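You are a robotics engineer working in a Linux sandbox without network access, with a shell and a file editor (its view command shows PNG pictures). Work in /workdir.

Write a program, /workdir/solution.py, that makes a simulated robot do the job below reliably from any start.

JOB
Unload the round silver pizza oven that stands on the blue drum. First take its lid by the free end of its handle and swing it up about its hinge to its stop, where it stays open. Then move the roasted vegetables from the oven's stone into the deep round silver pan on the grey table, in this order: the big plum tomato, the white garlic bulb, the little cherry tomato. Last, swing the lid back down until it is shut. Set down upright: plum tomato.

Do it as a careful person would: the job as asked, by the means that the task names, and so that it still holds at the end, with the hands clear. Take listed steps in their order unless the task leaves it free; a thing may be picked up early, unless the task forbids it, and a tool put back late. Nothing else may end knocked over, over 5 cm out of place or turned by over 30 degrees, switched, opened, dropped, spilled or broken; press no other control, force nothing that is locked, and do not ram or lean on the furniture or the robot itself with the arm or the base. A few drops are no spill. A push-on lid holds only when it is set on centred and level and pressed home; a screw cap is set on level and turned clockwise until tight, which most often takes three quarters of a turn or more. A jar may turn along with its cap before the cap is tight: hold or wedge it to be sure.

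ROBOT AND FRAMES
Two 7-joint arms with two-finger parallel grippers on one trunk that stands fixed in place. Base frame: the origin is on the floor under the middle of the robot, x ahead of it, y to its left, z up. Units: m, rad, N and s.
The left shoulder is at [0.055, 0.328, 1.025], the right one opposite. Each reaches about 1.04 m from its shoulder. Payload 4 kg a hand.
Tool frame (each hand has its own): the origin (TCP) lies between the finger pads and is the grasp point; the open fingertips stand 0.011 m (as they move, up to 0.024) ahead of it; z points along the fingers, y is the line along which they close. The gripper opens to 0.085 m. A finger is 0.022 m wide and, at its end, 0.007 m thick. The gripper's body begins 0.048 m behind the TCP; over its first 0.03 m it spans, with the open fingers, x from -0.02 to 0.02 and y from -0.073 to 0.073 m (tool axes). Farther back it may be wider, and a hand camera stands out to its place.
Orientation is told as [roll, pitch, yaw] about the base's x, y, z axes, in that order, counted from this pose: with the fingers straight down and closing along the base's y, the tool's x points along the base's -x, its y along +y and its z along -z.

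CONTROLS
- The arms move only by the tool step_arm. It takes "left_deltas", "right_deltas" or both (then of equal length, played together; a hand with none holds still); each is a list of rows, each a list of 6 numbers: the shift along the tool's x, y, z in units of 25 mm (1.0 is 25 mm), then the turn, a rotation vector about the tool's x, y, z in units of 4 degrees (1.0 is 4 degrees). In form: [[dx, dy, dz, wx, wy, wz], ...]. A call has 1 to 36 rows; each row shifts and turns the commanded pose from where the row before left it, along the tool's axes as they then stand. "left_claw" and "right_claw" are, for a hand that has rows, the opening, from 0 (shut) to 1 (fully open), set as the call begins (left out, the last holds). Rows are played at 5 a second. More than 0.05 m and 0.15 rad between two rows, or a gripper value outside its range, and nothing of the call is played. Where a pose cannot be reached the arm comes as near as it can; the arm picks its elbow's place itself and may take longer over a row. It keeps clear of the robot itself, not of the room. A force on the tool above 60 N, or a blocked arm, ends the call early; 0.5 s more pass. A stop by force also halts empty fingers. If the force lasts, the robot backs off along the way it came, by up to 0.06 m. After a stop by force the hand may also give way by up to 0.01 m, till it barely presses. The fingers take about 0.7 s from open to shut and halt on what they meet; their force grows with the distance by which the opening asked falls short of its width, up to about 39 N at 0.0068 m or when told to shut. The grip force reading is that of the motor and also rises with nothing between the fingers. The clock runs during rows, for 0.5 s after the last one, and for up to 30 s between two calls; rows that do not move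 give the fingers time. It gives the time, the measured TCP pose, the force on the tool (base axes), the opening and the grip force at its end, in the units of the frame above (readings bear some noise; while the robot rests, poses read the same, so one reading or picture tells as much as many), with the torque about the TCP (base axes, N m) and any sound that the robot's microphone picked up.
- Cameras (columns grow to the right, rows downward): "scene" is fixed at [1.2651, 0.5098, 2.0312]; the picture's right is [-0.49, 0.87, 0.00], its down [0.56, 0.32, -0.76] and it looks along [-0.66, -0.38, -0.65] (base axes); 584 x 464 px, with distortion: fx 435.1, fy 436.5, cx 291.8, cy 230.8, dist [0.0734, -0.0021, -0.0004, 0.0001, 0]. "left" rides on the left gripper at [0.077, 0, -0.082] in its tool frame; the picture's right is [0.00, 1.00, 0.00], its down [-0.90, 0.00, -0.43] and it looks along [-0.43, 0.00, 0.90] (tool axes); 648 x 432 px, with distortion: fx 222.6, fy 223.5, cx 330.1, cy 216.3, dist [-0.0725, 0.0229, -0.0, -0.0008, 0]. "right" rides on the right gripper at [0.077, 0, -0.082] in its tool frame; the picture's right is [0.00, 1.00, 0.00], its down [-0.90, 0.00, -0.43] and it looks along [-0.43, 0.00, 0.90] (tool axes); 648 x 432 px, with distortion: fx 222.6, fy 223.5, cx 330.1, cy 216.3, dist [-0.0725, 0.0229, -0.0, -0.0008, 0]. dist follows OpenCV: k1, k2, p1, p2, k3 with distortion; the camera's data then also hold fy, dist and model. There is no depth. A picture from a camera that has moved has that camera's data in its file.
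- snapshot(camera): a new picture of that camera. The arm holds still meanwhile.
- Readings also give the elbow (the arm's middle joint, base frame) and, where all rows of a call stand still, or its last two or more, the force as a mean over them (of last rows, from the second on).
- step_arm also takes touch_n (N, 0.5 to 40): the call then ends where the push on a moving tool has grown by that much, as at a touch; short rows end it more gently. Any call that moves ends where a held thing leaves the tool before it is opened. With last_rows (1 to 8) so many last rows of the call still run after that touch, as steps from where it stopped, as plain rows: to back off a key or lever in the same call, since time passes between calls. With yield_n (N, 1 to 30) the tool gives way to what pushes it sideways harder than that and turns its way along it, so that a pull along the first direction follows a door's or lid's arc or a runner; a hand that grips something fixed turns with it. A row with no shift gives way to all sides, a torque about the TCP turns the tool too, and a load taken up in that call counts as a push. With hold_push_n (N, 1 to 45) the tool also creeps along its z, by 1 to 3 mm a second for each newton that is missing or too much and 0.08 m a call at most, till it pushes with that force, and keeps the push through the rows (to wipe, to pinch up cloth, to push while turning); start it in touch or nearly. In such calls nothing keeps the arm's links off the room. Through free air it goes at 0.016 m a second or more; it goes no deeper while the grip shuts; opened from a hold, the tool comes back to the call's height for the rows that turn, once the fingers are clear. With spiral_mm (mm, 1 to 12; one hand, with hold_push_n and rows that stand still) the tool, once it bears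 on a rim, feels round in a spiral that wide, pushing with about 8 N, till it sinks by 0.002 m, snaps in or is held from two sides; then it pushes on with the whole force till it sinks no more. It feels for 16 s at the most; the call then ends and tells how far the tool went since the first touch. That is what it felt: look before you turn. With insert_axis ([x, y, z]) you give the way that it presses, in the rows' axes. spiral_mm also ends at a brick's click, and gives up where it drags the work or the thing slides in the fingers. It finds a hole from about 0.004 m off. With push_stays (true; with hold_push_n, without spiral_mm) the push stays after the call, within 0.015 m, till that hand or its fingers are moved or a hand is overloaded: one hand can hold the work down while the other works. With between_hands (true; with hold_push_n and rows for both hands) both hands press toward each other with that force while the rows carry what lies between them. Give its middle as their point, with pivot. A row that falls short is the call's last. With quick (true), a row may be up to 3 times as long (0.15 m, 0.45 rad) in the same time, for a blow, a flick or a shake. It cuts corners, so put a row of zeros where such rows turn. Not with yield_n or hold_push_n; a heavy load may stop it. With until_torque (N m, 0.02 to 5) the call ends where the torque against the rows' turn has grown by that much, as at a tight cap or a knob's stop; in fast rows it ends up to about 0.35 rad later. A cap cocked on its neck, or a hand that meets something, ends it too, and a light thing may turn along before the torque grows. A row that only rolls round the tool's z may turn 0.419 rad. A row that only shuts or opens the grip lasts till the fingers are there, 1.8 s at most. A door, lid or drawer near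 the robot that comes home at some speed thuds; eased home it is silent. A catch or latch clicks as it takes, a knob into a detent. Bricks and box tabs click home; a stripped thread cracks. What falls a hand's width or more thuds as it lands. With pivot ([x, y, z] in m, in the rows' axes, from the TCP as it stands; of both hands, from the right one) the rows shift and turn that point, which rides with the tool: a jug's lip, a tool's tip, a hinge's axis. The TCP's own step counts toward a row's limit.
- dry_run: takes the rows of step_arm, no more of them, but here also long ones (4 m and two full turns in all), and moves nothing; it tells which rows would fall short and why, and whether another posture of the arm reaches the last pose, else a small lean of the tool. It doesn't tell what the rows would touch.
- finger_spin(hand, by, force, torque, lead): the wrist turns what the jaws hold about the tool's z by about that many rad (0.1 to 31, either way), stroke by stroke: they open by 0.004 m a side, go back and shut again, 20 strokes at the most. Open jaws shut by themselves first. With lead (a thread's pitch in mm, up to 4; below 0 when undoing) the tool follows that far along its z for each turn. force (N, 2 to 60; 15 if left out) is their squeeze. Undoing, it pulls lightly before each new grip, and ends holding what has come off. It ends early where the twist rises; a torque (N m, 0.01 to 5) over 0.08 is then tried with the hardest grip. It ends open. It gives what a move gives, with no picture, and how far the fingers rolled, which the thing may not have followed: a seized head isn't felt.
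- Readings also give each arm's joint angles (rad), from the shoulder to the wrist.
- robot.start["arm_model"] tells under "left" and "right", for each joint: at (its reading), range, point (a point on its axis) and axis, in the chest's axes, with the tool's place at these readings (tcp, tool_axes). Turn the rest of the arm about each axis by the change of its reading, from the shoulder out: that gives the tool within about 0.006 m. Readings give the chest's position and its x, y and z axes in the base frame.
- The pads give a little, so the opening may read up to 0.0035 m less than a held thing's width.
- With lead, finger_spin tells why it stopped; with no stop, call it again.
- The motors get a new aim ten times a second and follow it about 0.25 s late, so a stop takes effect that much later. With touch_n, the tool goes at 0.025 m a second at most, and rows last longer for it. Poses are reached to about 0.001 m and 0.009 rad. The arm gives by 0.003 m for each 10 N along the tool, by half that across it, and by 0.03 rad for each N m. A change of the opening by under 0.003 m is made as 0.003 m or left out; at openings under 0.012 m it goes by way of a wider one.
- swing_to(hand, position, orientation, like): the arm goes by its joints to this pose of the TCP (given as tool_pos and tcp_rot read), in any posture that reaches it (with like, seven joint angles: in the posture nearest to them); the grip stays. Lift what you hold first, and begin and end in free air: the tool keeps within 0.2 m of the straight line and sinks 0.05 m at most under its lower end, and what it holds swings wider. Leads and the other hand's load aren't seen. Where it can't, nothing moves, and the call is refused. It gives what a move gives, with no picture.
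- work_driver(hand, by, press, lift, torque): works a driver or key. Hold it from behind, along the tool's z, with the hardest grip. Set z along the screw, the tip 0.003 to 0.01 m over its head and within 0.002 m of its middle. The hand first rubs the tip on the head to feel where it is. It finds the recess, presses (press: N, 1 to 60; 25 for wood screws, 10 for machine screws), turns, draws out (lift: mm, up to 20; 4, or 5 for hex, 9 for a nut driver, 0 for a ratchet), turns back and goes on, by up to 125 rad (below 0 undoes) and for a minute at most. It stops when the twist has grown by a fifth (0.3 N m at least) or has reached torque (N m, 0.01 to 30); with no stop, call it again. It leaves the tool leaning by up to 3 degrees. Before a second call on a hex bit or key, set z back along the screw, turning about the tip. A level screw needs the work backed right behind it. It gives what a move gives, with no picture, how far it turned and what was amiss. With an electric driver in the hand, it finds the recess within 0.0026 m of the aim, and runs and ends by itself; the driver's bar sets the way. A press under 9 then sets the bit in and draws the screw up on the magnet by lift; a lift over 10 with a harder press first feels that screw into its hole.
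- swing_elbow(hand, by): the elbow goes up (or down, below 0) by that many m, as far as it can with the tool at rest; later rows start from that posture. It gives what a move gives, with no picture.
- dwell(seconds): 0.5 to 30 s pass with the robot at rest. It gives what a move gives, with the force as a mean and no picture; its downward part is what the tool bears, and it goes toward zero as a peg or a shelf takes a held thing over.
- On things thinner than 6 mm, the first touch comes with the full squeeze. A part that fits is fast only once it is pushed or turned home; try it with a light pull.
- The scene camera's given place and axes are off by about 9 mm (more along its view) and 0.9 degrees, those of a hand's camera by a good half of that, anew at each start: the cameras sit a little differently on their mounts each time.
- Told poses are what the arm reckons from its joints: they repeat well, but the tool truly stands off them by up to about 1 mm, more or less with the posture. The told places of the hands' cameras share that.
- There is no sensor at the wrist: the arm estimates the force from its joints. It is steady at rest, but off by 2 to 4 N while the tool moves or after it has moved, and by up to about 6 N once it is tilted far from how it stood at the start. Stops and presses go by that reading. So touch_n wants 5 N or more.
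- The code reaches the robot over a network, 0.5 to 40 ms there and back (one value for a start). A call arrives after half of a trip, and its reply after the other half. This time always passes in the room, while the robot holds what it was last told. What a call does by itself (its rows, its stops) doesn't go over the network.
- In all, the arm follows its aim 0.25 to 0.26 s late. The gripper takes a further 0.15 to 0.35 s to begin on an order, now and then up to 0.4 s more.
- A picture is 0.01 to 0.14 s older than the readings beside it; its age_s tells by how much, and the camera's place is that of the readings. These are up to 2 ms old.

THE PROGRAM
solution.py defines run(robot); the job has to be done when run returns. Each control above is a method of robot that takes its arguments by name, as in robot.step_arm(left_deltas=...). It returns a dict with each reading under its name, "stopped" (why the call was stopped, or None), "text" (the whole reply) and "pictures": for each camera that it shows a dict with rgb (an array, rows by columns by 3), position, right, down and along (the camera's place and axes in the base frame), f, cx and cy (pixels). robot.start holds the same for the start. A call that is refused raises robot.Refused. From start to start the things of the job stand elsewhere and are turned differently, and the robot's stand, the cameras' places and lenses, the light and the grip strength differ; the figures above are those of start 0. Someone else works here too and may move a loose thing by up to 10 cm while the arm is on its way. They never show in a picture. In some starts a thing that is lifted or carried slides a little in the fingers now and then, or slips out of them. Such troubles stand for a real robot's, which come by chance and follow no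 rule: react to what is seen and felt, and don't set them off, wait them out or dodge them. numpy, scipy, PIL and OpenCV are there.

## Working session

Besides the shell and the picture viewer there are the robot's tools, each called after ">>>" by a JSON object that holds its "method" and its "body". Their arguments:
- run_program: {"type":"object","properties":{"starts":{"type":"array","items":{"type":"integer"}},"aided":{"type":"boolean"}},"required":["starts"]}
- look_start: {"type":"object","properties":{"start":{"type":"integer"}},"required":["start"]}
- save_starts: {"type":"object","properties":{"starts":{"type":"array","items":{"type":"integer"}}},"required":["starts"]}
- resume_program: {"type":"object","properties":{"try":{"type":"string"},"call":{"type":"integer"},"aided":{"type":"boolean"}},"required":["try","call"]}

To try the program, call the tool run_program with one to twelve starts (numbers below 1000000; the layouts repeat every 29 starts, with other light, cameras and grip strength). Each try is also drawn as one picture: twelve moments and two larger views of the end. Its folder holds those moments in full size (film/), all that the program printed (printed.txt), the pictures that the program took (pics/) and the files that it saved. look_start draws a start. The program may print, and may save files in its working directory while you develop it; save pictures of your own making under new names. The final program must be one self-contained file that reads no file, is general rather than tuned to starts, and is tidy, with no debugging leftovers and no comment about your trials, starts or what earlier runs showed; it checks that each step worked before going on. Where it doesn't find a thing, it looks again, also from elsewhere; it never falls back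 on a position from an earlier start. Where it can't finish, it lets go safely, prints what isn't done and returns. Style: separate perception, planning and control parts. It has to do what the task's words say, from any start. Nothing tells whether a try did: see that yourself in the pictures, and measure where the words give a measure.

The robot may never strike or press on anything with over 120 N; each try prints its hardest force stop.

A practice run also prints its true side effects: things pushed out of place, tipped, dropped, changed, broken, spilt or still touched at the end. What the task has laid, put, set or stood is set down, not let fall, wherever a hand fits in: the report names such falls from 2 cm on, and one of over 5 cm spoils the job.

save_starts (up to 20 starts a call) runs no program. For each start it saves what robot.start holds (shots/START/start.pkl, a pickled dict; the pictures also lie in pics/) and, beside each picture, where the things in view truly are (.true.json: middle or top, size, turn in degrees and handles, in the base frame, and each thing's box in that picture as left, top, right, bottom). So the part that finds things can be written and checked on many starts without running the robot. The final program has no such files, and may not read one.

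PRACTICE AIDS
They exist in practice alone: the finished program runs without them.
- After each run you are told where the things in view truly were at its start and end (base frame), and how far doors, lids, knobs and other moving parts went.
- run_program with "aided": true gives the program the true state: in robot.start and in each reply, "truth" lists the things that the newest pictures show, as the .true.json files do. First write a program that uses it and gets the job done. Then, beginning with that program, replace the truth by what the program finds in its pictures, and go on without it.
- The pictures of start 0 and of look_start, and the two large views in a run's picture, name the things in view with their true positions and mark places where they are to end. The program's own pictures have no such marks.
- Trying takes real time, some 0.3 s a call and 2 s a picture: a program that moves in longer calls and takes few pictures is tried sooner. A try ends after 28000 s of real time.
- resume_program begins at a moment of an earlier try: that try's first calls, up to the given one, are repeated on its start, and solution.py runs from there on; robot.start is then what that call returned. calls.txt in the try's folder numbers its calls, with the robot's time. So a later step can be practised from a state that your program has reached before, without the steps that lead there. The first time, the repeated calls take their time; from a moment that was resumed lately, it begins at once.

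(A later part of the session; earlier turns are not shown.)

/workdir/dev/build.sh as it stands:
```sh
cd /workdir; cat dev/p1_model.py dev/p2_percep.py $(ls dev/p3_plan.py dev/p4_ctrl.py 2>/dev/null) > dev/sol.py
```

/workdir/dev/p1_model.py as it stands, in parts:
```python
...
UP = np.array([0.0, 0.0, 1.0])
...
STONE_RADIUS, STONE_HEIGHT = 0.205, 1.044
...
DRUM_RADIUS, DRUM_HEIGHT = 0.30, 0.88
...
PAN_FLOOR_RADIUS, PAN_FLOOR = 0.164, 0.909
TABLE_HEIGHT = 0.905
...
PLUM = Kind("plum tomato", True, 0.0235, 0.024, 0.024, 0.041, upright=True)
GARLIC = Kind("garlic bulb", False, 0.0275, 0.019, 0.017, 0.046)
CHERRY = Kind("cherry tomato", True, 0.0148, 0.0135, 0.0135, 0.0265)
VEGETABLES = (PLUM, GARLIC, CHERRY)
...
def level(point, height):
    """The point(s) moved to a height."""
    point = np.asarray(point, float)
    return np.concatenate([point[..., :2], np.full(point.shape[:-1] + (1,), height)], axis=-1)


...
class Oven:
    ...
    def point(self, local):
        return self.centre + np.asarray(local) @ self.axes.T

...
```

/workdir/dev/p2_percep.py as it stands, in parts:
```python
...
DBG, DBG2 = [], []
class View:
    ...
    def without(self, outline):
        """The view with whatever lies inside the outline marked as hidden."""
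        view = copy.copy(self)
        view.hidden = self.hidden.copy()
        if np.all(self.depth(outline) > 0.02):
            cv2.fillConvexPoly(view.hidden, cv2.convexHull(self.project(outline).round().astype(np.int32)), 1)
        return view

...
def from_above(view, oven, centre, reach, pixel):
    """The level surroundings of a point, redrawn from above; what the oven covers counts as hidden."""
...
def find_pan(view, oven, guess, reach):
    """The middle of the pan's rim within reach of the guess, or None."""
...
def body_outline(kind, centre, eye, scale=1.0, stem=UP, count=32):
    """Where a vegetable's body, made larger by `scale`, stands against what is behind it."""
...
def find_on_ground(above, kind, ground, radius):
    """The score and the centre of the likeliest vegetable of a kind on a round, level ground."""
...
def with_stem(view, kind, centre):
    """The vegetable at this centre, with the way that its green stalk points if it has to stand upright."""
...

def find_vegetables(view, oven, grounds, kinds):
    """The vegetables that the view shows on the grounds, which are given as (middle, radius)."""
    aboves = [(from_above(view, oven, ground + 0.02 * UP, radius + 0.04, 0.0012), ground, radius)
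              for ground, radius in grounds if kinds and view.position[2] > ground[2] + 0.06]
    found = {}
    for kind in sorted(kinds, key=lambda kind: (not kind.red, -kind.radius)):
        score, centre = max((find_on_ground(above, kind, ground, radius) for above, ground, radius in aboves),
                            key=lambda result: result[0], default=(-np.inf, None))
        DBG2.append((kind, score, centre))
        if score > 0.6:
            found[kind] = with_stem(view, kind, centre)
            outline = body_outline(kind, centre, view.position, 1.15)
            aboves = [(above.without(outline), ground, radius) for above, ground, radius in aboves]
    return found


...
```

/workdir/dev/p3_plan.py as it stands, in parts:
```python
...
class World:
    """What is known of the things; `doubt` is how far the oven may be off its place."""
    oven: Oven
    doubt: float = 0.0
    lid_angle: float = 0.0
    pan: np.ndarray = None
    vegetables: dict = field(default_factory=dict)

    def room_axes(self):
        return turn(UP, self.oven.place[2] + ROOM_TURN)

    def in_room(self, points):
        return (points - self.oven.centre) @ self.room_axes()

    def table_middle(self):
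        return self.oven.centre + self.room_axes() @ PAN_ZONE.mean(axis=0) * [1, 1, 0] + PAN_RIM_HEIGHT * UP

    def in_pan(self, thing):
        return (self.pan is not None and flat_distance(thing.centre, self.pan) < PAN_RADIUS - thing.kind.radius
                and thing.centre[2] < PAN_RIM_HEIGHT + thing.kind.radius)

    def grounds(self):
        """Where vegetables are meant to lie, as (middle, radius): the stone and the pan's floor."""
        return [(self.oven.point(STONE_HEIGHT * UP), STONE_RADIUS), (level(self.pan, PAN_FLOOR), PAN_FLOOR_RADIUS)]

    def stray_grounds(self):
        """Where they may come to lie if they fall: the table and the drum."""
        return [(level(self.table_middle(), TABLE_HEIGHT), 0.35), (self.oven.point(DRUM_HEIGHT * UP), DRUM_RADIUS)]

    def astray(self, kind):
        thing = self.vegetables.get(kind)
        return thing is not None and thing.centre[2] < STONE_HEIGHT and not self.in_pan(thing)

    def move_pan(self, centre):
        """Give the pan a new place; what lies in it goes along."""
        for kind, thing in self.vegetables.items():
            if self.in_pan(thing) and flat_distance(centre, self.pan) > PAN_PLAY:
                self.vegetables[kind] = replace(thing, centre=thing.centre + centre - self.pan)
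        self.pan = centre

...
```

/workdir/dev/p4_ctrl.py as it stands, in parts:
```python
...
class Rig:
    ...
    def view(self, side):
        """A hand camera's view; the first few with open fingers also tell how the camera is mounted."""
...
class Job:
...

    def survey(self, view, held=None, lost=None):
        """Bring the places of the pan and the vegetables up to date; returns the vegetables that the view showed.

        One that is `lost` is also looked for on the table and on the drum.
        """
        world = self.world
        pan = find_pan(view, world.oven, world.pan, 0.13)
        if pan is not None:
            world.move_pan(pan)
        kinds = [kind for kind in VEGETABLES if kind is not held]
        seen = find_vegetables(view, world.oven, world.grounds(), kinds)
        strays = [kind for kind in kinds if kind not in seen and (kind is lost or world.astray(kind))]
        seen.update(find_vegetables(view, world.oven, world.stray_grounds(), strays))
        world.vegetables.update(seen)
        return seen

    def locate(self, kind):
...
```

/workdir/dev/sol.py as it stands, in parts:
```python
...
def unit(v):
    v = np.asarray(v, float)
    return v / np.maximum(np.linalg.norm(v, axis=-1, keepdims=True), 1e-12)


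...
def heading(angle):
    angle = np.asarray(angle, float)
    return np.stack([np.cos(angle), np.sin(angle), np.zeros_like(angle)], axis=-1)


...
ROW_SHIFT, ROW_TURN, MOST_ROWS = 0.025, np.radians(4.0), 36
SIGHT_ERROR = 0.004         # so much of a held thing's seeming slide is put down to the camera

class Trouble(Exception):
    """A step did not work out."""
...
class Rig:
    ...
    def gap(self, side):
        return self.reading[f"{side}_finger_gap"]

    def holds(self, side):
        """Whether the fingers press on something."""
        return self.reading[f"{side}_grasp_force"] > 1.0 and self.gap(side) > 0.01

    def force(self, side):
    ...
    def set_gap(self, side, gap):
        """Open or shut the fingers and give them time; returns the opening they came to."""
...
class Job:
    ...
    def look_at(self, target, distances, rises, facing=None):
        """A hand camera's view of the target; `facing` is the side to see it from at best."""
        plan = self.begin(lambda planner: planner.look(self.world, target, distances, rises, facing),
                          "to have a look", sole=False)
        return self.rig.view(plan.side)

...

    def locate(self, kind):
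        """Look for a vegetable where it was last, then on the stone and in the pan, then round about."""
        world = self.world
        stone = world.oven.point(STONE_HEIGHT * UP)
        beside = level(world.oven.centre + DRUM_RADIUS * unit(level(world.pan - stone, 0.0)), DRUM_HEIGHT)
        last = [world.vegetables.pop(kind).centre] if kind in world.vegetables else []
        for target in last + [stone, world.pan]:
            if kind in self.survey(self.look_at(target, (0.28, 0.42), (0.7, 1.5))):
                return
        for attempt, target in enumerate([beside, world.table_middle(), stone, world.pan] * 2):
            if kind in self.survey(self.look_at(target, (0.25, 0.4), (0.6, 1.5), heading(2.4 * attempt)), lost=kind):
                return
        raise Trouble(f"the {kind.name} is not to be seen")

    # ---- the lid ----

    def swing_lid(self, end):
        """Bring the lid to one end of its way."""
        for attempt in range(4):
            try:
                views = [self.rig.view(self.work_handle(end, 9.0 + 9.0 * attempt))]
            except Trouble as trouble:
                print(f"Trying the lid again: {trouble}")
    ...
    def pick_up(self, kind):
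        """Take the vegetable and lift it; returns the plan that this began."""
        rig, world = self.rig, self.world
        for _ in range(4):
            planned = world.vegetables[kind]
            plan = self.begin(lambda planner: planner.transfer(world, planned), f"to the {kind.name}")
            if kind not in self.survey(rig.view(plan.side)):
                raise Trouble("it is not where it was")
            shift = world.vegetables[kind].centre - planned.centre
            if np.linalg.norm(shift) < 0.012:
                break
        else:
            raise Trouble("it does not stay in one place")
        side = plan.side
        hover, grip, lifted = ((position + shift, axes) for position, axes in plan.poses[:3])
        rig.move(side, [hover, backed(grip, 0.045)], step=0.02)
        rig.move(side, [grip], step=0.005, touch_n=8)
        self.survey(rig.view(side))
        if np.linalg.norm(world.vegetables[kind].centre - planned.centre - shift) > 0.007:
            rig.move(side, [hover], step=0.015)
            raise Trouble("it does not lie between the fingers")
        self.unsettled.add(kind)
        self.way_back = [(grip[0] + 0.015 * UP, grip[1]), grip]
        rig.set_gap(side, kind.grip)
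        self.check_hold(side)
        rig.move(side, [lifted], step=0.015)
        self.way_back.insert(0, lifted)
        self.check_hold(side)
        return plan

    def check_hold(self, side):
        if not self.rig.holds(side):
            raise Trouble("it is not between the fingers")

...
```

```bash
cd /workdir; for r in 007 008 009 010 011 012 013 014; do echo == $r; cat runs/${r}_start0/printed.txt | cut -c1-190 | grep -v swing | tail -32; done | tail -170
```

```text
== 007
172 step_arm right 3 1.0 p [ 0.532 -0.292  1.215] lag [ 48.645  -4.41  -93.169] F [-2.9 -2.  -0.5] gap 0.0852 0.1 t 304.6  
PLAN to have a look right 0.02 1.0 z [ 0.467 -0.072 -0.881] 0.5s
173 snap right ['look_at', 'locate', 'deliver']
   seen [('plum tomato', [0.644, 0.18, 0.933]), ('garlic bulb', [0.594, 0.265, 0.935]), ('cherry tomato', [0.616, -0.302, 1.049])] [0.672, 0.21, 0.92]
175 step_arm right 3 0.7058823529411764 p [ 0.574 -0.282  1.137] lag [  6.645 -14.31  -15.769] F [-4.2 -2.5  0.2] gap 0.0604 0.1 t 311.5  
PLAN to the cherry tomato right 1.23 1.0 z [ 0.455 -0.22  -0.863] 3.2s
176 snap right ['pick_up', 'deliver', 'run']
   seen [('cherry tomato', [0.616, -0.302, 1.049])] [0.672, 0.21, 0.92]
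177 step_arm right 4  p [ 0.592 -0.29   1.102] lag [-0.064 -0.417  0.511] F [-2.5 -1.8 -0.5] gap 0.0604 0.1 t 312.8  
178 step_arm right 9  p [ 0.611 -0.3    1.066] lag [ 0.901 -0.312 -2.225] F [-7.4 -0.2  4.3] gap 0.0604 1.0 t 315.1  
179 step_arm right 3 0.0 p [ 0.612 -0.3    1.071] lag [-0.099 -0.212 -7.125] F [-4.4 -0.6  9.1] gap 0.0128 38.9 t 317.2  
Trying the cherry tomato again: it is not between the fingers
181 step_arm right 3 1.0 p [ 0.613 -0.3    1.071] lag [-0.199 -0.012 -7.025] F [-3.3 -1.1 -0.3] gap 0.0852 0.1 t 320.7  
182 step_arm right 4  p [ 0.584 -0.287  1.115] lag [0.491 0.641 7.293] F [-1.9 -1.3 -0.7] gap 0.0852 0.1 t 322.0  
184 step_arm right 3 1.0 p [ 0.517 -0.283  1.208] lag [ 67.391  -3.959 -85.607] F [-4.  -1.9 -0.8] gap 0.0852 0.0 t 325.0  
PLAN to have a look right 0.02 1.0 z [ 0.543 -0.117 -0.831] 0.5s
185 snap right ['look_at', 'locate', 'deliver']
   seen [('plum tomato', [0.644, 0.18, 0.933]), ('cherry tomato', [0.615, -0.303, 1.049])] [0.672, 0.21, 0.92]
Traceback (most recent call last):
  File "solution.py", line 1465, in run
    Job(robot).run()
    ~~~~~~~~~~~~~~^^
  File "solution.py", line 1458, in run
    self.deliver(kind)
    ~~~~~~~~~~~~^^^^^^
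  File "solution.py", line 1390, in deliver
    raise Trouble(f"the {kind.name} does not get into the pan")
<run_path>.Trouble: the cherry tomato does not get into the pan
== 008
0.036 (0.0364, 0.0) 0.0364 0.0 [-0.0002, -0.0001, 1.0249] chest axes: [[1.0, 0.0, 0.0], [0.0, 1.0, 0.0], [0.0, 0.0, 1.0]]
0.033 (0.0332, 0.1) 0.0332 0.0 [-0.0002, -0.0001, 1.0249] chest axes: [[1.0, 0.0, 0.0], [0.0, 1.0, 0.0], [0.0, 0.0, 1.0]]
0.03 (0.0304, 0.1) 0.0304 0.2 [-0.0002, -0.0001, 1.0249] chest axes: [[1.0, 0.0, 0.0], [0.0, 1.0, 0.0], [0.0, 0.0, 1.0]]
0.027 (0.036, 1.2) 0.0268 0.1 [-0.0002, -0.0001, 1.0249] chest axes: [[1.0, 0.0, 0.0], [0.0, 1.0, 0.0], [0.0, 0.0, 1.0]]
0.024 (0.0248, 1.9) 0.0248 1.5 [-0.0002, -0.0001, 1.0249] chest axes: [[1.0, 0.0, 0.0], [0.0, 1.0, 0.0], [0.0, 0.0, 1.0]]
0.021 (0.0236, 8.8) 0.0236 8.4 [-0.0002, -0.0001, 1.0249] chest axes: [[1.0, 0.0, 0.0], [0.0, 1.0, 0.0], [0.0, 0.0, 1.0]]
0.018 (0.0224, 16.8) 0.0224 16.7 [-0.0002, -0.0001, 1.0249] chest axes: [[1.0, 0.0, 0.0], [0.0, 1.0, 0.0], [0.0, 0.0, 1.0]]
[{'name': 'cherry tomato', 'centre': [0.608, -0.328, 1.058], 'size': [0.03, 0.03, 0.027], 'yaw': 132.0, 'tilt': 1, 'foot_top_z': [1.044, 1.071]}]
== 009
0.055 (0.0552, 0.1) 0.0552 0.0 [-0.0002, -0.0001, 1.0249] chest axes: [[1.0, 0.0, 0.0], [0.0, 1.0, 0.0], [0.0, 0.0, 1.0]]
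0.052 (0.052, 0.1) 0.052 0.1 [-0.0002, -0.0001, 1.0249] chest axes: [[1.0, 0.0, 0.0], [0.0, 1.0, 0.0], [0.0, 0.0, 1.0]]
0.049 (0.0492, 0.0) 0.0492 0.0 [-0.0002, -0.0001, 1.0249] chest axes: [[1.0, 0.0, 0.0], [0.0, 1.0, 0.0], [0.0, 0.0, 1.0]]
0.046 (0.046, 0.7) 0.046 0.7 [-0.0002, -0.0001, 1.0249] chest axes: [[1.0, 0.0, 0.0], [0.0, 1.0, 0.0], [0.0, 0.0, 1.0]]
0.043 (0.0436, 4.8) 0.0436 4.8 [-0.0002, -0.0001, 1.0249] chest axes: [[1.0, 0.0, 0.0], [0.0, 1.0, 0.0], [0.0, 0.0, 1.0]]
0.04 (0.042, 9.3) 0.042 9.3 2, -0.0001, 1.0249] chest axes: [[1.0, 0.0, 0.0001], [0.0, 1.0, 0.0], [-0.0001, 0.0, 1.0]]
0.037 (0.04, 15.6) 0.04 15.7 [-0.0002, -0.0001, 1.0249] chest axes: [[1.0, 0.0, 0.0], [0.0, 1.0, 0.0], [0.0, 0.0, 1.0]]
[{'name': 'plum tomato', 'centre': [0.743, -0.102, 1.068], 'corners': [[0.766, -0.1, 1.07], [0.741, -0.079, 1.07], [0.72, -0.106, 1.07], [0.745, -0.124, 1.07]], 'top_z': 1.096}]
== 010
0.024 (0.0272, 10.0, 152.6) 0.0272 9.8
Traceback (most recent call last):
  File "solution.py", line 10, in run
    r=robot.snapshot(camera='right'); print('  ',r[h+'_finger_gap'],r[h+'_grasp_force'],r[h+'_tool_pos'],[t['centre'] for t in r['truth'] if 'cherry' in t['name']])
                                                 ~^^^^^^^^^^^^^^^^^
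KeyError: 'right_finger_gap'
== 011
0.033 (0.0332, 0.0, 152.1) 0.0332 0.0 ['stopped', 'text', 'time', 'chest position', 'chest axes', 'truth', 'pictures']
0.0295 (0.0292, 0.1, 154.7) 0.0292 0.0 
0.026 (0.0276, 14.2, 157.3) 0.0264 0.2 
0.036 (0.0364, 0.1, 160.4) 0.0364 0.1 
0.028 (0.0284, 0.0, 163.4) 0.0284 0.2 
0.036 (0.0364, 0.1, 166.4) 0.0364 0.0 
0.027 (0.0272, 0.0, 169.2) 0.0272 0.2 
0.036 (0.0364, 0.0, 172.2) 0.0364 0.1 
0.026 (0.0264, 0.1, 175.2) 0.0264 0.6 
0.036 (0.0364, 0.1, 178.2) 0.0364 0.0 
0.025 (0.0252, 0.0, 181.7) 0.0252 0.0 
0.036 (0.0364, 0.1, 184.7) 0.0364 0.1 
0.024 (0.0244, 0.1, 187.7) 0.0244 0.0 
0.036 (0.0364, 0.1, 190.7) 0.0364 0.0 
0.028 (0.0284, 0.0, 193.7) 0.0284 0.0 
0.036 (0.0364, 0.1, 196.5) 0.0364 0.0 
0.026 (0.0264, 0.0, 199.5) 0.0264 0.0 
['stopped', 'text', 'taken', 'truth', 'pictures'] [{'name': 'plum tomato', 'centre': [0.644, 0.18, 0.933], 'corners': [[0.667, 0.178, 0.936], [0.646, 0.203, 0.936], [0.621, 0.182, 0.936], [0
== 012
px 56 58 [[0.608, -0.328, 1.058]]
ask 0.028 151.8:0.0288/1.2  152.8:0.0288/1.0  153.8:0.0288/1.3  154.8:0.0288/1.0  155.8:0.0288/1.3  156.8:0.0288/0.4  157.8:0.0288/1.0  
160.3:0.0288/0.6  px 55 55 [[0.586, -0.316, 1.101]]
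161.6:0.0288/1.5  163.1:0.0596/0.1  px 56 57 [[0.607, -0.327, 1.058]]
== 013
px 56 58 [[0.608, -0.328, 1.058]]
ask 0.026 151.8:0.0276/6.5  152.8:0.0276/6.4  153.8:0.0276/6.7  154.8:0.0276/6.4  155.8:0.0276/6.7  156.8:0.0276/5.8  157.8:0.0276/6.4  
160.3:0.0272/6.0  px 53 57 [[0.585, -0.316, 1.1]]
161.6:0.0272/7.0  163.3:0.0596/0.1  px 56 58 [[0.607, -0.327, 1.058]]
== 014
px 56 58 [[0.608, -0.328, 1.058]]
ask 0.024 152.3:0.0272/10.1  153.3:0.0272/9.8  154.3:0.0272/10.1  155.3:0.0272/9.8  156.3:0.0272/10.1  157.3:0.0272/9.2  158.3:0.0272/9.8  
160.8:0.0272/9.5  px 50 57 [[0.586, -0.316, 1.101]]
162.1:0.0272/10.4  163.8:0.06/0.1  px 56 58 [[0.608, -0.327, 1.058]]
```

```bash
cd /workdir; tail -1 runs/011_start0/printed.txt | cut -c1-1500; cat runs/011_start0/solution.py; cat runs/008_start0/solution.py | tail -20
```

```text
['stopped', 'text', 'taken', 'truth', 'pictures'] [{'name': 'plum tomato', 'centre': [0.644, 0.18, 0.933], 'corners': [[0.667, 0.178, 0.936], [0.646, 0.203, 0.936], [0.621, 0.182, 0.936], [0.642, 0.157, 0.936]], 'top_z': 0.961}, {'name': 'cherry tomato', 'centre': [0.608, -0.328, 1.058], 'size': [0.03, 0.03, 0.027], 'yaw': 132.0, 'tilt': 1, 'foot_top_z': [1.044, 1.071]}]
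import numpy as np
def run(robot):
    h='right'
    for w in (0.033,0.0295,0.026,0.036,0.028,0.036,0.027,0.036,0.026,0.036,0.025,0.036,0.024,0.036,0.028,0.036,0.026):
        r=robot.step_arm(right_deltas=[[0]*6]*3,right_claw=w/0.085); a=(r[h+'_finger_gap'],r[h+'_grasp_force'],r['time'])
        r=robot.dwell(seconds=1.0)
        print(w,a,r[h+'_finger_gap'],r[h+'_grasp_force'],[k for k in r if 'right' not in k and 'left' not in k] if w==0.033 else '')
        if w in (0.0295,0.024,0.026): robot.snapshot(camera='right')
    r=robot.step_arm(right_deltas=[[0]*6]*3,right_claw=0.8); r=robot.snapshot(camera='right'); print(list(r),[t for t in r['truth'] if 'tomato' in t['name']])
import numpy as np
def run(robot):
    h='right'; g0=robot.start[h+'_finger_gap']; w=0.049 if g0>0.07 else 0.030
    for d in (0.006,0.003,0.0,-0.003,-0.006,-0.009,-0.012):
        r=robot.step_arm(right_deltas=[[0]*6]*3,right_claw=(w+d)/0.085); a=(r[h+'_finger_gap'],r[h+'_grasp_force'])
        r=robot.dwell(seconds=1.0)
        print(round(w+d,4),a,r[h+'_finger_gap'],r[h+'_grasp_force'],r['text'][-90:].replace('\n',' '))
    r=robot.step_arm(right_deltas=[[0]*6]*3,right_claw=0.8); r=robot.snapshot(camera='right'); print([t for t in r['truth'] if 'tomato' in t['name']])
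```

```bash
cd /workdir/dev; cp -r /workdir/dev /workdir/dev_bak1; python3 - <<'E'
import re
def sub(f,a,b):
    s=open(f).read(); assert s.count(a)==1,(f,a,s.count(a)); open(f,'w').write(s.replace(a,b))
sub('p1_model.py','0.0275, 0.019, 0.017, 0.046)','0.0275, 0.019, 0.017, 0.036)')
sub('p2_percep.py','''def find_vegetables(view, oven, grounds, kinds):
    """The vegetables that the view shows on the grounds, which are given as (middle, radius)."""
    aboves = [(from_above(view, oven, ground + 0.02 * UP, radius + 0.04, 0.0012), ground, radius)
              for ground, radius in grounds if kinds and view.position[2] > ground[2] + 0.06]
    found = {}
    for kind in sorted(kinds, key=lambda kind: (not kind.red, -kind.radius)):
        score, centre = max((find_on_ground(above, kind, ground, radius) for above, ground, radius in aboves),
                            key=lambda result: result[0], default=(-np.inf, None))
        DBG2.append((kind, score, centre))
        if score > 0.6:
            found[kind] = with_stem(view, kind, centre)
            outline = body_outline(kind, centre, view.position, 1.15)
            aboves = [(above.without(outline), ground, radius) for above, ground, radius in aboves]
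    return found
''','''def find_vegetables(view, oven, ground, radius, kinds):
    """Those of these kinds of vegetable that the view shows on a round, level ground."""
    found = {}
    if not kinds or view.position[2] < ground[2] + 0.06:
        return found
    above = from_above(view, oven, ground + 0.02 * UP, radius + 0.04, 0.0012)
    for kind in sorted(kinds, key=lambda kind: (not kind.red, -kind.radius)):
        score, centre = find_on_ground(above, kind, ground, radius)
        DBG2.append((kind, score, centre))
        if score > (0.6 if kind.red else 0.68):
            found[kind] = with_stem(view, kind, centre)
            above = above.without(body_outline(kind, centre, view.position, 1.15))
    return found
''')
sub('p3_plan.py','''        """Where vegetables are meant to lie, as (middle, radius): the stone and the pan's floor."""
        return [(self.oven.point(STONE_HEIGHT * UP), STONE_RADIUS), (level(self.pan, PAN_FLOOR), PAN_FLOOR_RADIUS)]

    def stray_grounds(self):
        """Where they may come to lie if they fall: the table and the drum."""
        return [(level(self.table_middle(), TABLE_HEIGHT), 0.35), (self.oven.point(DRUM_HEIGHT * UP), DRUM_RADIUS)]

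    def astray(self, kind):
        thing = self.vegetables.get(kind)
        return thing is not None and thing.centre[2] < STONE_HEIGHT and not self.in_pan(thing)
''','''        """Where vegetables can lie, as (middle, radius): the stone, the pan's floor, the table and the drum."""
        return [(self.oven.point(STONE_HEIGHT * UP), STONE_RADIUS), (level(self.pan, PAN_FLOOR), PAN_FLOOR_RADIUS),
                (level(self.table_middle(), TABLE_HEIGHT), 0.35), (self.oven.point(DRUM_HEIGHT * UP), DRUM_RADIUS)]

    def may_lie(self, kind, height):
        """Whether to look for a vegetable on the ground of this height: that is where it was last, unless lost."""
        if kind in self.vegetables:
            return abs(self.vegetables[kind].centre[2] - kind.waist - height) < 0.001
        return kind in self.lost or height == STONE_HEIGHT
''')
sub('p3_plan.py','''    vegetables: dict = field(default_factory=dict)
''','''    vegetables: dict = field(default_factory=dict)
    lost: set = field(default_factory=set)
''')
sub('p4_ctrl.py','''    def survey(self, view, held=None, lost=None):
        """Bring the places of the pan and the vegetables up to date; returns the vegetables that the view showed.

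        One that is `lost` is also looked for on the table and on the drum.
        """
        world = self.world
        pan = find_pan(view, world.oven, world.pan, 0.13)
        if pan is not None:
            world.move_pan(pan)
        kinds = [kind for kind in VEGETABLES if kind is not held]
        seen = find_vegetables(view, world.oven, world.grounds(), kinds)
        strays = [kind for kind in kinds if kind not in seen and (kind is lost or world.astray(kind))]
        seen.update(find_vegetables(view, world.oven, world.stray_grounds(), strays))
        world.vegetables.update(seen)
        return seen
''','''    def survey(self, view, held=None):
        """Bring the places of the pan and the vegetables up to date; returns the vegetables that the view showed."""
        world, seen = self.world, {}
        pan = find_pan(view, world.oven, world.pan, 0.13)
        if pan is not None:
            world.move_pan(pan)
        for ground, radius in world.grounds():
            kinds = [kind for kind in VEGETABLES
                     if kind is not held and kind not in seen and world.may_lie(kind, ground[2])]
            seen.update(find_vegetables(view, world.oven, ground, radius, kinds))
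        world.vegetables.update(seen)
        return seen
''')
E
grep -n "lost\|astray" p4_ctrl.py
```

```text
279:            if kind in self.survey(self.look_at(target, (0.25, 0.4), (0.6, 1.5), heading(2.4 * attempt)), lost=kind):
```

```bash
cd /workdir/dev; python3 - <<'E'
def sub(f,a,b):
    s=open(f).read(); assert s.count(a)==1,(f,a,s.count(a)); open(f,'w').write(s.replace(a,b))
s=open('p4_ctrl.py').read()
i=s.index('    def locate(self, kind):'); j=s.index('    # ---- the lid ----')
s=s[:i]+'''    def locate(self, kind):
        """Look for a vegetable where it was last, and then from several sides wherever it may have got to."""
        world = self.world
        stone = world.oven.point(STONE_HEIGHT * UP)
        last = world.vegetables[kind].centre if kind in world.vegetables else stone
        if kind in self.survey(self.look_at(last, (0.28, 0.42), (0.7, 1.5))):
            return
        world.vegetables.pop(kind, None)
        world.lost.add(kind)
        beside = level(world.oven.centre + DRUM_RADIUS * unit(level(world.pan - stone, 0.0)), DRUM_HEIGHT)
        for attempt, target in enumerate([world.pan, stone, beside, world.table_middle()] * 3):
            facing = heading(2.0 * attempt) if attempt > 3 else None
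            with suppress(Trouble):
                if kind in self.survey(self.look_at(target, (0.25, 0.42), (0.7, 1.5), facing)):
                    return
        raise Trouble(f"the {kind.name} is not to be seen")

'''+s[j:]
open('p4_ctrl.py','w').write(s)
sub('p4_ctrl.py','''        rig.set_gap(side, kind.grip)
        self.check_hold(side)
''','''        rig.set_gap(side, kind.grip)
        if rig.grip_force(side) < FIRM_GRIP:
            rig.set_gap(side, kind.opening)
            rig.set_gap(side, kind.grip - 0.002)
        self.check_hold(side)
''')
sub('p4_ctrl.py','''    def holds(self, side):
        """Whether the fingers press on something."""
        return self.reading[f"{side}_grasp_force"] > 1.0 and self.gap(side) > 0.01
''','''    def grip_force(self, side):
        return self.reading[f"{side}_grasp_force"]

    def holds(self, side):
        """Whether the fingers press on something."""
        return self.grip_force(side) > LEAST_GRIP and self.gap(side) > 0.01
''')
sub('p4_ctrl.py','''SIGHT_ERROR = ''','''LEAST_GRIP, FIRM_GRIP = 0.7, 2.2    # N: more than empty fingers read, and enough to carry a vegetable
SIGHT_ERROR = ''')
E
sh build.sh; cd ..; cat dev/sol.py dev/aid.py > solution.py; python3 -c "import ast;ast.parse(open('solution.py').read())"; cat runs/020_start5/calls.txt | sed -n 90,102p | cut -c1-200
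```

```text
90 185.0 s swing_to
91 189.3 s swing_to
92 191.7 s swing_to
93 194.1 s swing_to
94 195.6 s step_arm
95 195.6 s snapshot
96 197.6 s step_arm
97 199.9 s step_arm
98 199.9 s snapshot
99 203.0 s step_arm
100 204.8 s step_arm
101 206.5 s step_arm
102 208.3 s swing_to
```

>>> {"method": "run_program", "body": {"starts": [5,6,8,10], "aided": true}}

```text
start 5: the program ran to its end; ended at 247 s after 140 calls; force stops 0; side effects: none; picture: runs/021_start5/film.png
truly, at the start (base frame, m): pizza oven lid middle [0.665, -0.239, 1.183], turned to -0.0 degrees (shut 0.0, open 58.0); deep pizza pan middle [0.695, 0.262, 0.92], turned -174.0 degrees; oven thermometer needle middle [0.453, -0.126, 0.928], turned to 13.0 degrees (shut 0.0, open 250.0); slicer carriage middle [0.684, 0.514, 1.09], slid to 0.0 (shut 0.0, open 0.13); oven gas knob middle [0.582, -0.611, 0.949], turned to -0.0 degrees (shut 0.0, open 180.0); slicer gauge plate middle [0.63, 0.633, 1.069], slid to 0.0 (shut 0.0, open 0.008); slicer food pusher middle [0.714, 0.583, 1.102], slid to -0.0 (shut 0.0, open 0.15); crumpled paper towel middle [0.665, -0.518, 0.872], its own corners [[0.614, -0.485, 0.869], [0.607, -0.536, 0.869], [0.715, -0.552, 0.869], [0.723, -0.501, 0.868]], 99% lying open; slicer thickness knob middle [0.615, 0.693, 1.011], turned to 0.0 degrees (shut 0.0, open 180.0)
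truly, at the end (base frame, m): pizza oven lid middle [0.665, -0.239, 1.183], turned to -0.0 degrees (shut 0.0, open 58.0); plum tomato middle [0.669, 0.265, 0.933]; deep pizza pan middle [0.695, 0.262, 0.92], turned -174.0 degrees; garlic bulb middle [0.656, 0.168, 0.935], turned -176.0 degrees; cherry tomato middle [0.594, 0.247, 0.923], turned -171.0 degrees
truly, parts that move: pizza oven lid turns from 0 (shut) to 58 (open) degrees: -0 at the start, -0 to 58 on the way, -0 at the end; oven thermometer needle turns from 0 (shut) to 250 (open) degrees: 13 at the start, 13 to 13 on the way, 13 at the end; slicer carriage slides from 0 (shut) to 130 (open) mm: 0 at the start, 0 to 0 on the way, 0 at the end; oven gas knob turns from 0 (shut) to 180 (open) degrees: -0 at the start, -0 to -0 on the way, -0 at the end; slicer gauge plate slides from 0 (shut) to 8 (open) mm: 0 at the start, 0 to 0 on the way, 0 at the end; slicer food pusher slides from 0 (shut) to 150 (open) mm: -0 at the start, -0 to -0 on the way, -0 at the end; slicer thickness knob turns from 0 (shut) to 180 (open) degrees: 0 at the start, 0 to 0 on the way, 0 at the end; oven igniter key slides from 0 (shut) to 3 (open) mm: -0 at the start, -0 to -0 on the way, -0 at the end
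Done: the vegetables are in the pan and the lid is shut.

start 6: the program ran to its end; ended at 246 s after 137 calls; force stops 0; side effects: none; picture: runs/021_start6/film.png
truly, at the start (base frame, m): pizza oven lid middle [0.665, -0.239, 1.183], turned to -0.0 degrees (shut 0.0, open 58.0); deep pizza pan middle [0.638, 0.208, 0.92], turned 161.0 degrees; oven thermometer needle middle [0.453, -0.126, 0.928], turned to 13.0 degrees (shut 0.0, open 250.0); slicer carriage middle [0.684, 0.514, 1.09], slid to 0.0 (shut 0.0, open 0.13); oven gas knob middle [0.582, -0.611, 0.949], turned to -0.0 degrees (shut 0.0, open 180.0); slicer gauge plate middle [0.63, 0.633, 1.069], slid to 0.0 (shut 0.0, open 0.008); slicer food pusher middle [0.714, 0.583, 1.102], slid to -0.0 (shut 0.0, open 0.15); slicer thickness knob middle [0.615, 0.693, 1.011], turned to 0.0 degrees (shut 0.0, open 180.0)
truly, at the end (base frame, m): pizza oven lid middle [0.665, -0.239, 1.183], turned to -0.0 degrees (shut 0.0, open 58.0); plum tomato middle [0.633, 0.187, 0.933]; deep pizza pan middle [0.638, 0.208, 0.92], turned 161.0 degrees; garlic bulb middle [0.557, 0.239, 0.935], turned -130.0 degrees; cherry tomato middle [0.559, 0.147, 0.923], turned -174.0 degrees
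truly, parts that move: pizza oven lid turns from 0 (shut) to 58 (open) degrees: -0 at the start, -0 to 58 on the way, -0 at the end; oven thermometer needle turns from 0 (shut) to 250 (open) degrees: 13 at the start, 13 to 13 on the way, 13 at the end; slicer carriage slides from 0 (shut) to 130 (open) mm: 0 at the start, 0 to 0 on the way, 0 at the end; oven gas knob turns from 0 (shut) to 180 (open) degrees: -0 at the start, -0 to -0 on the way, -0 at the end; slicer gauge plate slides from 0 (shut) to 8 (open) mm: 0 at the start, 0 to 0 on the way, 0 at the end; slicer food pusher slides from 0 (shut) to 150 (open) mm: -0 at the start, -0 to -0 on the way, -0 at the end; slicer thickness knob turns from 0 (shut) to 180 (open) degrees: 0 at the start, 0 to 0 on the way, 0 at the end; oven igniter key slides from 0 (shut) to 3 (open) mm: -0 at the start, -0 to -0 on the way, -0 at the end
Done: the vegetables are in the pan and the lid is shut.

start 8: the program ran to its end; ended at 264 s after 145 calls; force stops 0; side effects: none; picture: runs/021_start8/film.png
truly, at the start (base frame, m): pizza oven lid middle [0.715, -0.239, 1.183], turned to -0.0 degrees (shut 0.0, open 58.0); deep pizza pan middle [0.706, 0.206, 0.92], turned 158.0 degrees; oven igniter key middle [0.513, -0.138, 1.026], slid to -0.0 (shut 0.0, open 0.003); oven thermometer needle middle [0.503, -0.126, 0.928], turned to 13.0 degrees (shut 0.0, open 250.0); slicer carriage middle [0.734, 0.514, 1.09], slid to 0.0 (shut 0.0, open 0.13); oven gas knob middle [0.632, -0.611, 0.949], turned to -0.0 degrees (shut 0.0, open 180.0); slicer gauge plate middle [0.68, 0.633, 1.069], slid to 0.0 (shut 0.0, open 0.008)
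truly, at the end (base frame, m): pizza oven lid middle [0.715, -0.239, 1.183], turned to -0.0 degrees (shut 0.0, open 58.0); plum tomato middle [0.681, 0.198, 0.933]; deep pizza pan middle [0.706, 0.206, 0.92], turned 158.0 degrees; garlic bulb middle [0.665, 0.114, 0.935], turned -129.0 degrees; cherry tomato middle [0.606, 0.214, 0.923], turned -104.0 degrees; slicer gauge plate middle [0.68, 0.633, 1.069], slid to 0.0 (shut 0.0, open 0.008)
truly, parts that move: pizza oven lid turns from 0 (shut) to 58 (open) degrees: -0 at the start, -0 to 58 on the way, -0 at the end; oven igniter key slides from 0 (shut) to 3 (open) mm: -0 at the start, -0 to -0 on the way, -0 at the end; oven thermometer needle turns from 0 (shut) to 250 (open) degrees: 13 at the start, 13 to 13 on the way, 13 at the end; slicer carriage slides from 0 (shut) to 130 (open) mm: 0 at the start, 0 to 0 on the way, 0 at the end; oven gas knob turns from 0 (shut) to 180 (open) degrees: -0 at the start, -0 to -0 on the way, -0 at the end; slicer gauge plate slides from 0 (shut) to 8 (open) mm: 0 at the start, 0 to 0 on the way, 0 at the end; slicer thickness knob turns from 0 (shut) to 180 (open) degrees: 0 at the start, 0 to 0 on the way, 0 at the end; slicer food pusher slides from 0 (shut) to 150 (open) mm: -0 at the start, -0 to -0 on the way, -0 at the end
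TROUBLE refused 10 swing_to [-2.    -0.284 -2.306  1.684  2.194  1.038 -1.55 ] [-1.966 -0.55  -2.806  1.813  2.684  1.633 -1.18 ] the robot refused swing_to: it found no way there; nothing moved
Done: the vegetables are in the pan and the lid is shut.

start 10: the program ran to its end; ended at 523 s after 234 calls; force stops 0; side effects: none; picture: runs/021_start10/film.png
truly, at the start (base frame, m): pizza oven lid middle [0.665, -0.239, 1.183], turned to -0.0 degrees (shut 0.0, open 58.0); deep pizza pan middle [0.65, 0.22, 0.92], turned -61.0 degrees; oven thermometer needle middle [0.453, -0.126, 0.928], turned to 13.0 degrees (shut 0.0, open 250.0); slicer carriage middle [0.684, 0.514, 1.09], slid to 0.0 (shut 0.0, open 0.13); oven gas knob middle [0.582, -0.611, 0.949], turned to -0.0 degrees (shut 0.0, open 180.0); slicer gauge plate middle [0.63, 0.633, 1.069], slid to 0.0 (shut 0.0, open 0.008); slicer food pusher middle [0.714, 0.583, 1.102], slid to -0.0 (shut 0.0, open 0.15); crumpled paper towel middle [0.665, -0.518, 0.872], its own corners [[0.614, -0.485, 0.869], [0.607, -0.536, 0.869], [0.715, -0.552, 0.869], [0.723, -0.501, 0.868]], 99% lying open; slicer thickness knob middle [0.615, 0.693, 1.011], turned to 0.0 degrees (shut 0.0, open 180.0)
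truly, at the end (base frame, m): pizza oven lid middle [0.665, -0.239, 1.183], turned to -0.0 degrees (shut 0.0, open 58.0); plum tomato middle [0.614, 0.168, 0.933]; deep pizza pan middle [0.65, 0.22, 0.92], turned -61.0 degrees; cherry tomato middle [0.664, 0.266, 0.923], turned -69.0 degrees; slicer gauge plate middle [0.63, 0.633, 1.069], slid to 0.0 (shut 0.0, open 0.008); slicer thickness knob middle [0.615, 0.693, 1.011], turned to 0.0 degrees (shut 0.0, open 180.0); slicer carriage middle [0.684, 0.514, 1.09], slid to 0.0 (shut 0.0, open 0.13); slicer food pusher middle [0.714, 0.583, 1.102], slid to -0.0 (shut 0.0, open 0.15); deli slicer frame middle [0.706, 0.637, 1.069], turned -90.0 degrees
truly, parts that move: pizza oven lid turns from 0 (shut) to 58 (open) degrees: -0 at the start, -0 to 58 on the way, -0 at the end; oven thermometer needle turns from 0 (shut) to 250 (open) degrees: 13 at the start, 13 to 13 on the way, 13 at the end; slicer carriage slides from 0 (shut) to 130 (open) mm: 0 at the start, 0 to 0 on the way, 0 at the end; oven gas knob turns from 0 (shut) to 180 (open) degrees: -0 at the start, -0 to -0 on the way, -0 at the end; slicer gauge plate slides from 0 (shut) to 8 (open) mm: 0 at the start, 0 to 0 on the way, 0 at the end; slicer food pusher slides from 0 (shut) to 150 (open) mm: -0 at the start, -0 to -0 on the way, -0 at the end; slicer thickness knob turns from 0 (shut) to 180 (open) degrees: 0 at the start, 0 to 0 on the way, 0 at the end; oven igniter key slides from 0 (shut) to 3 (open) mm: -0 at the start, -0 to -0 on the way, -0 at the end
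Trying the garlic bulb again: it is not where it was
Trying the garlic bulb again: it is not where it was
Trying the garlic bulb again: it is not where it was
Trying the garlic bulb again: it does not lie between the fingers
Trying the garlic bulb again: it does not stay in one place
Trying the garlic bulb again: it does not stay in one place
Trying the garlic bulb again: it does not stay in one place
Trying the garlic bulb again: no arm finds a way to the garlic bulb
Not done: moving the garlic bulb into the pan (the garlic bulb does not get into the pan).
```

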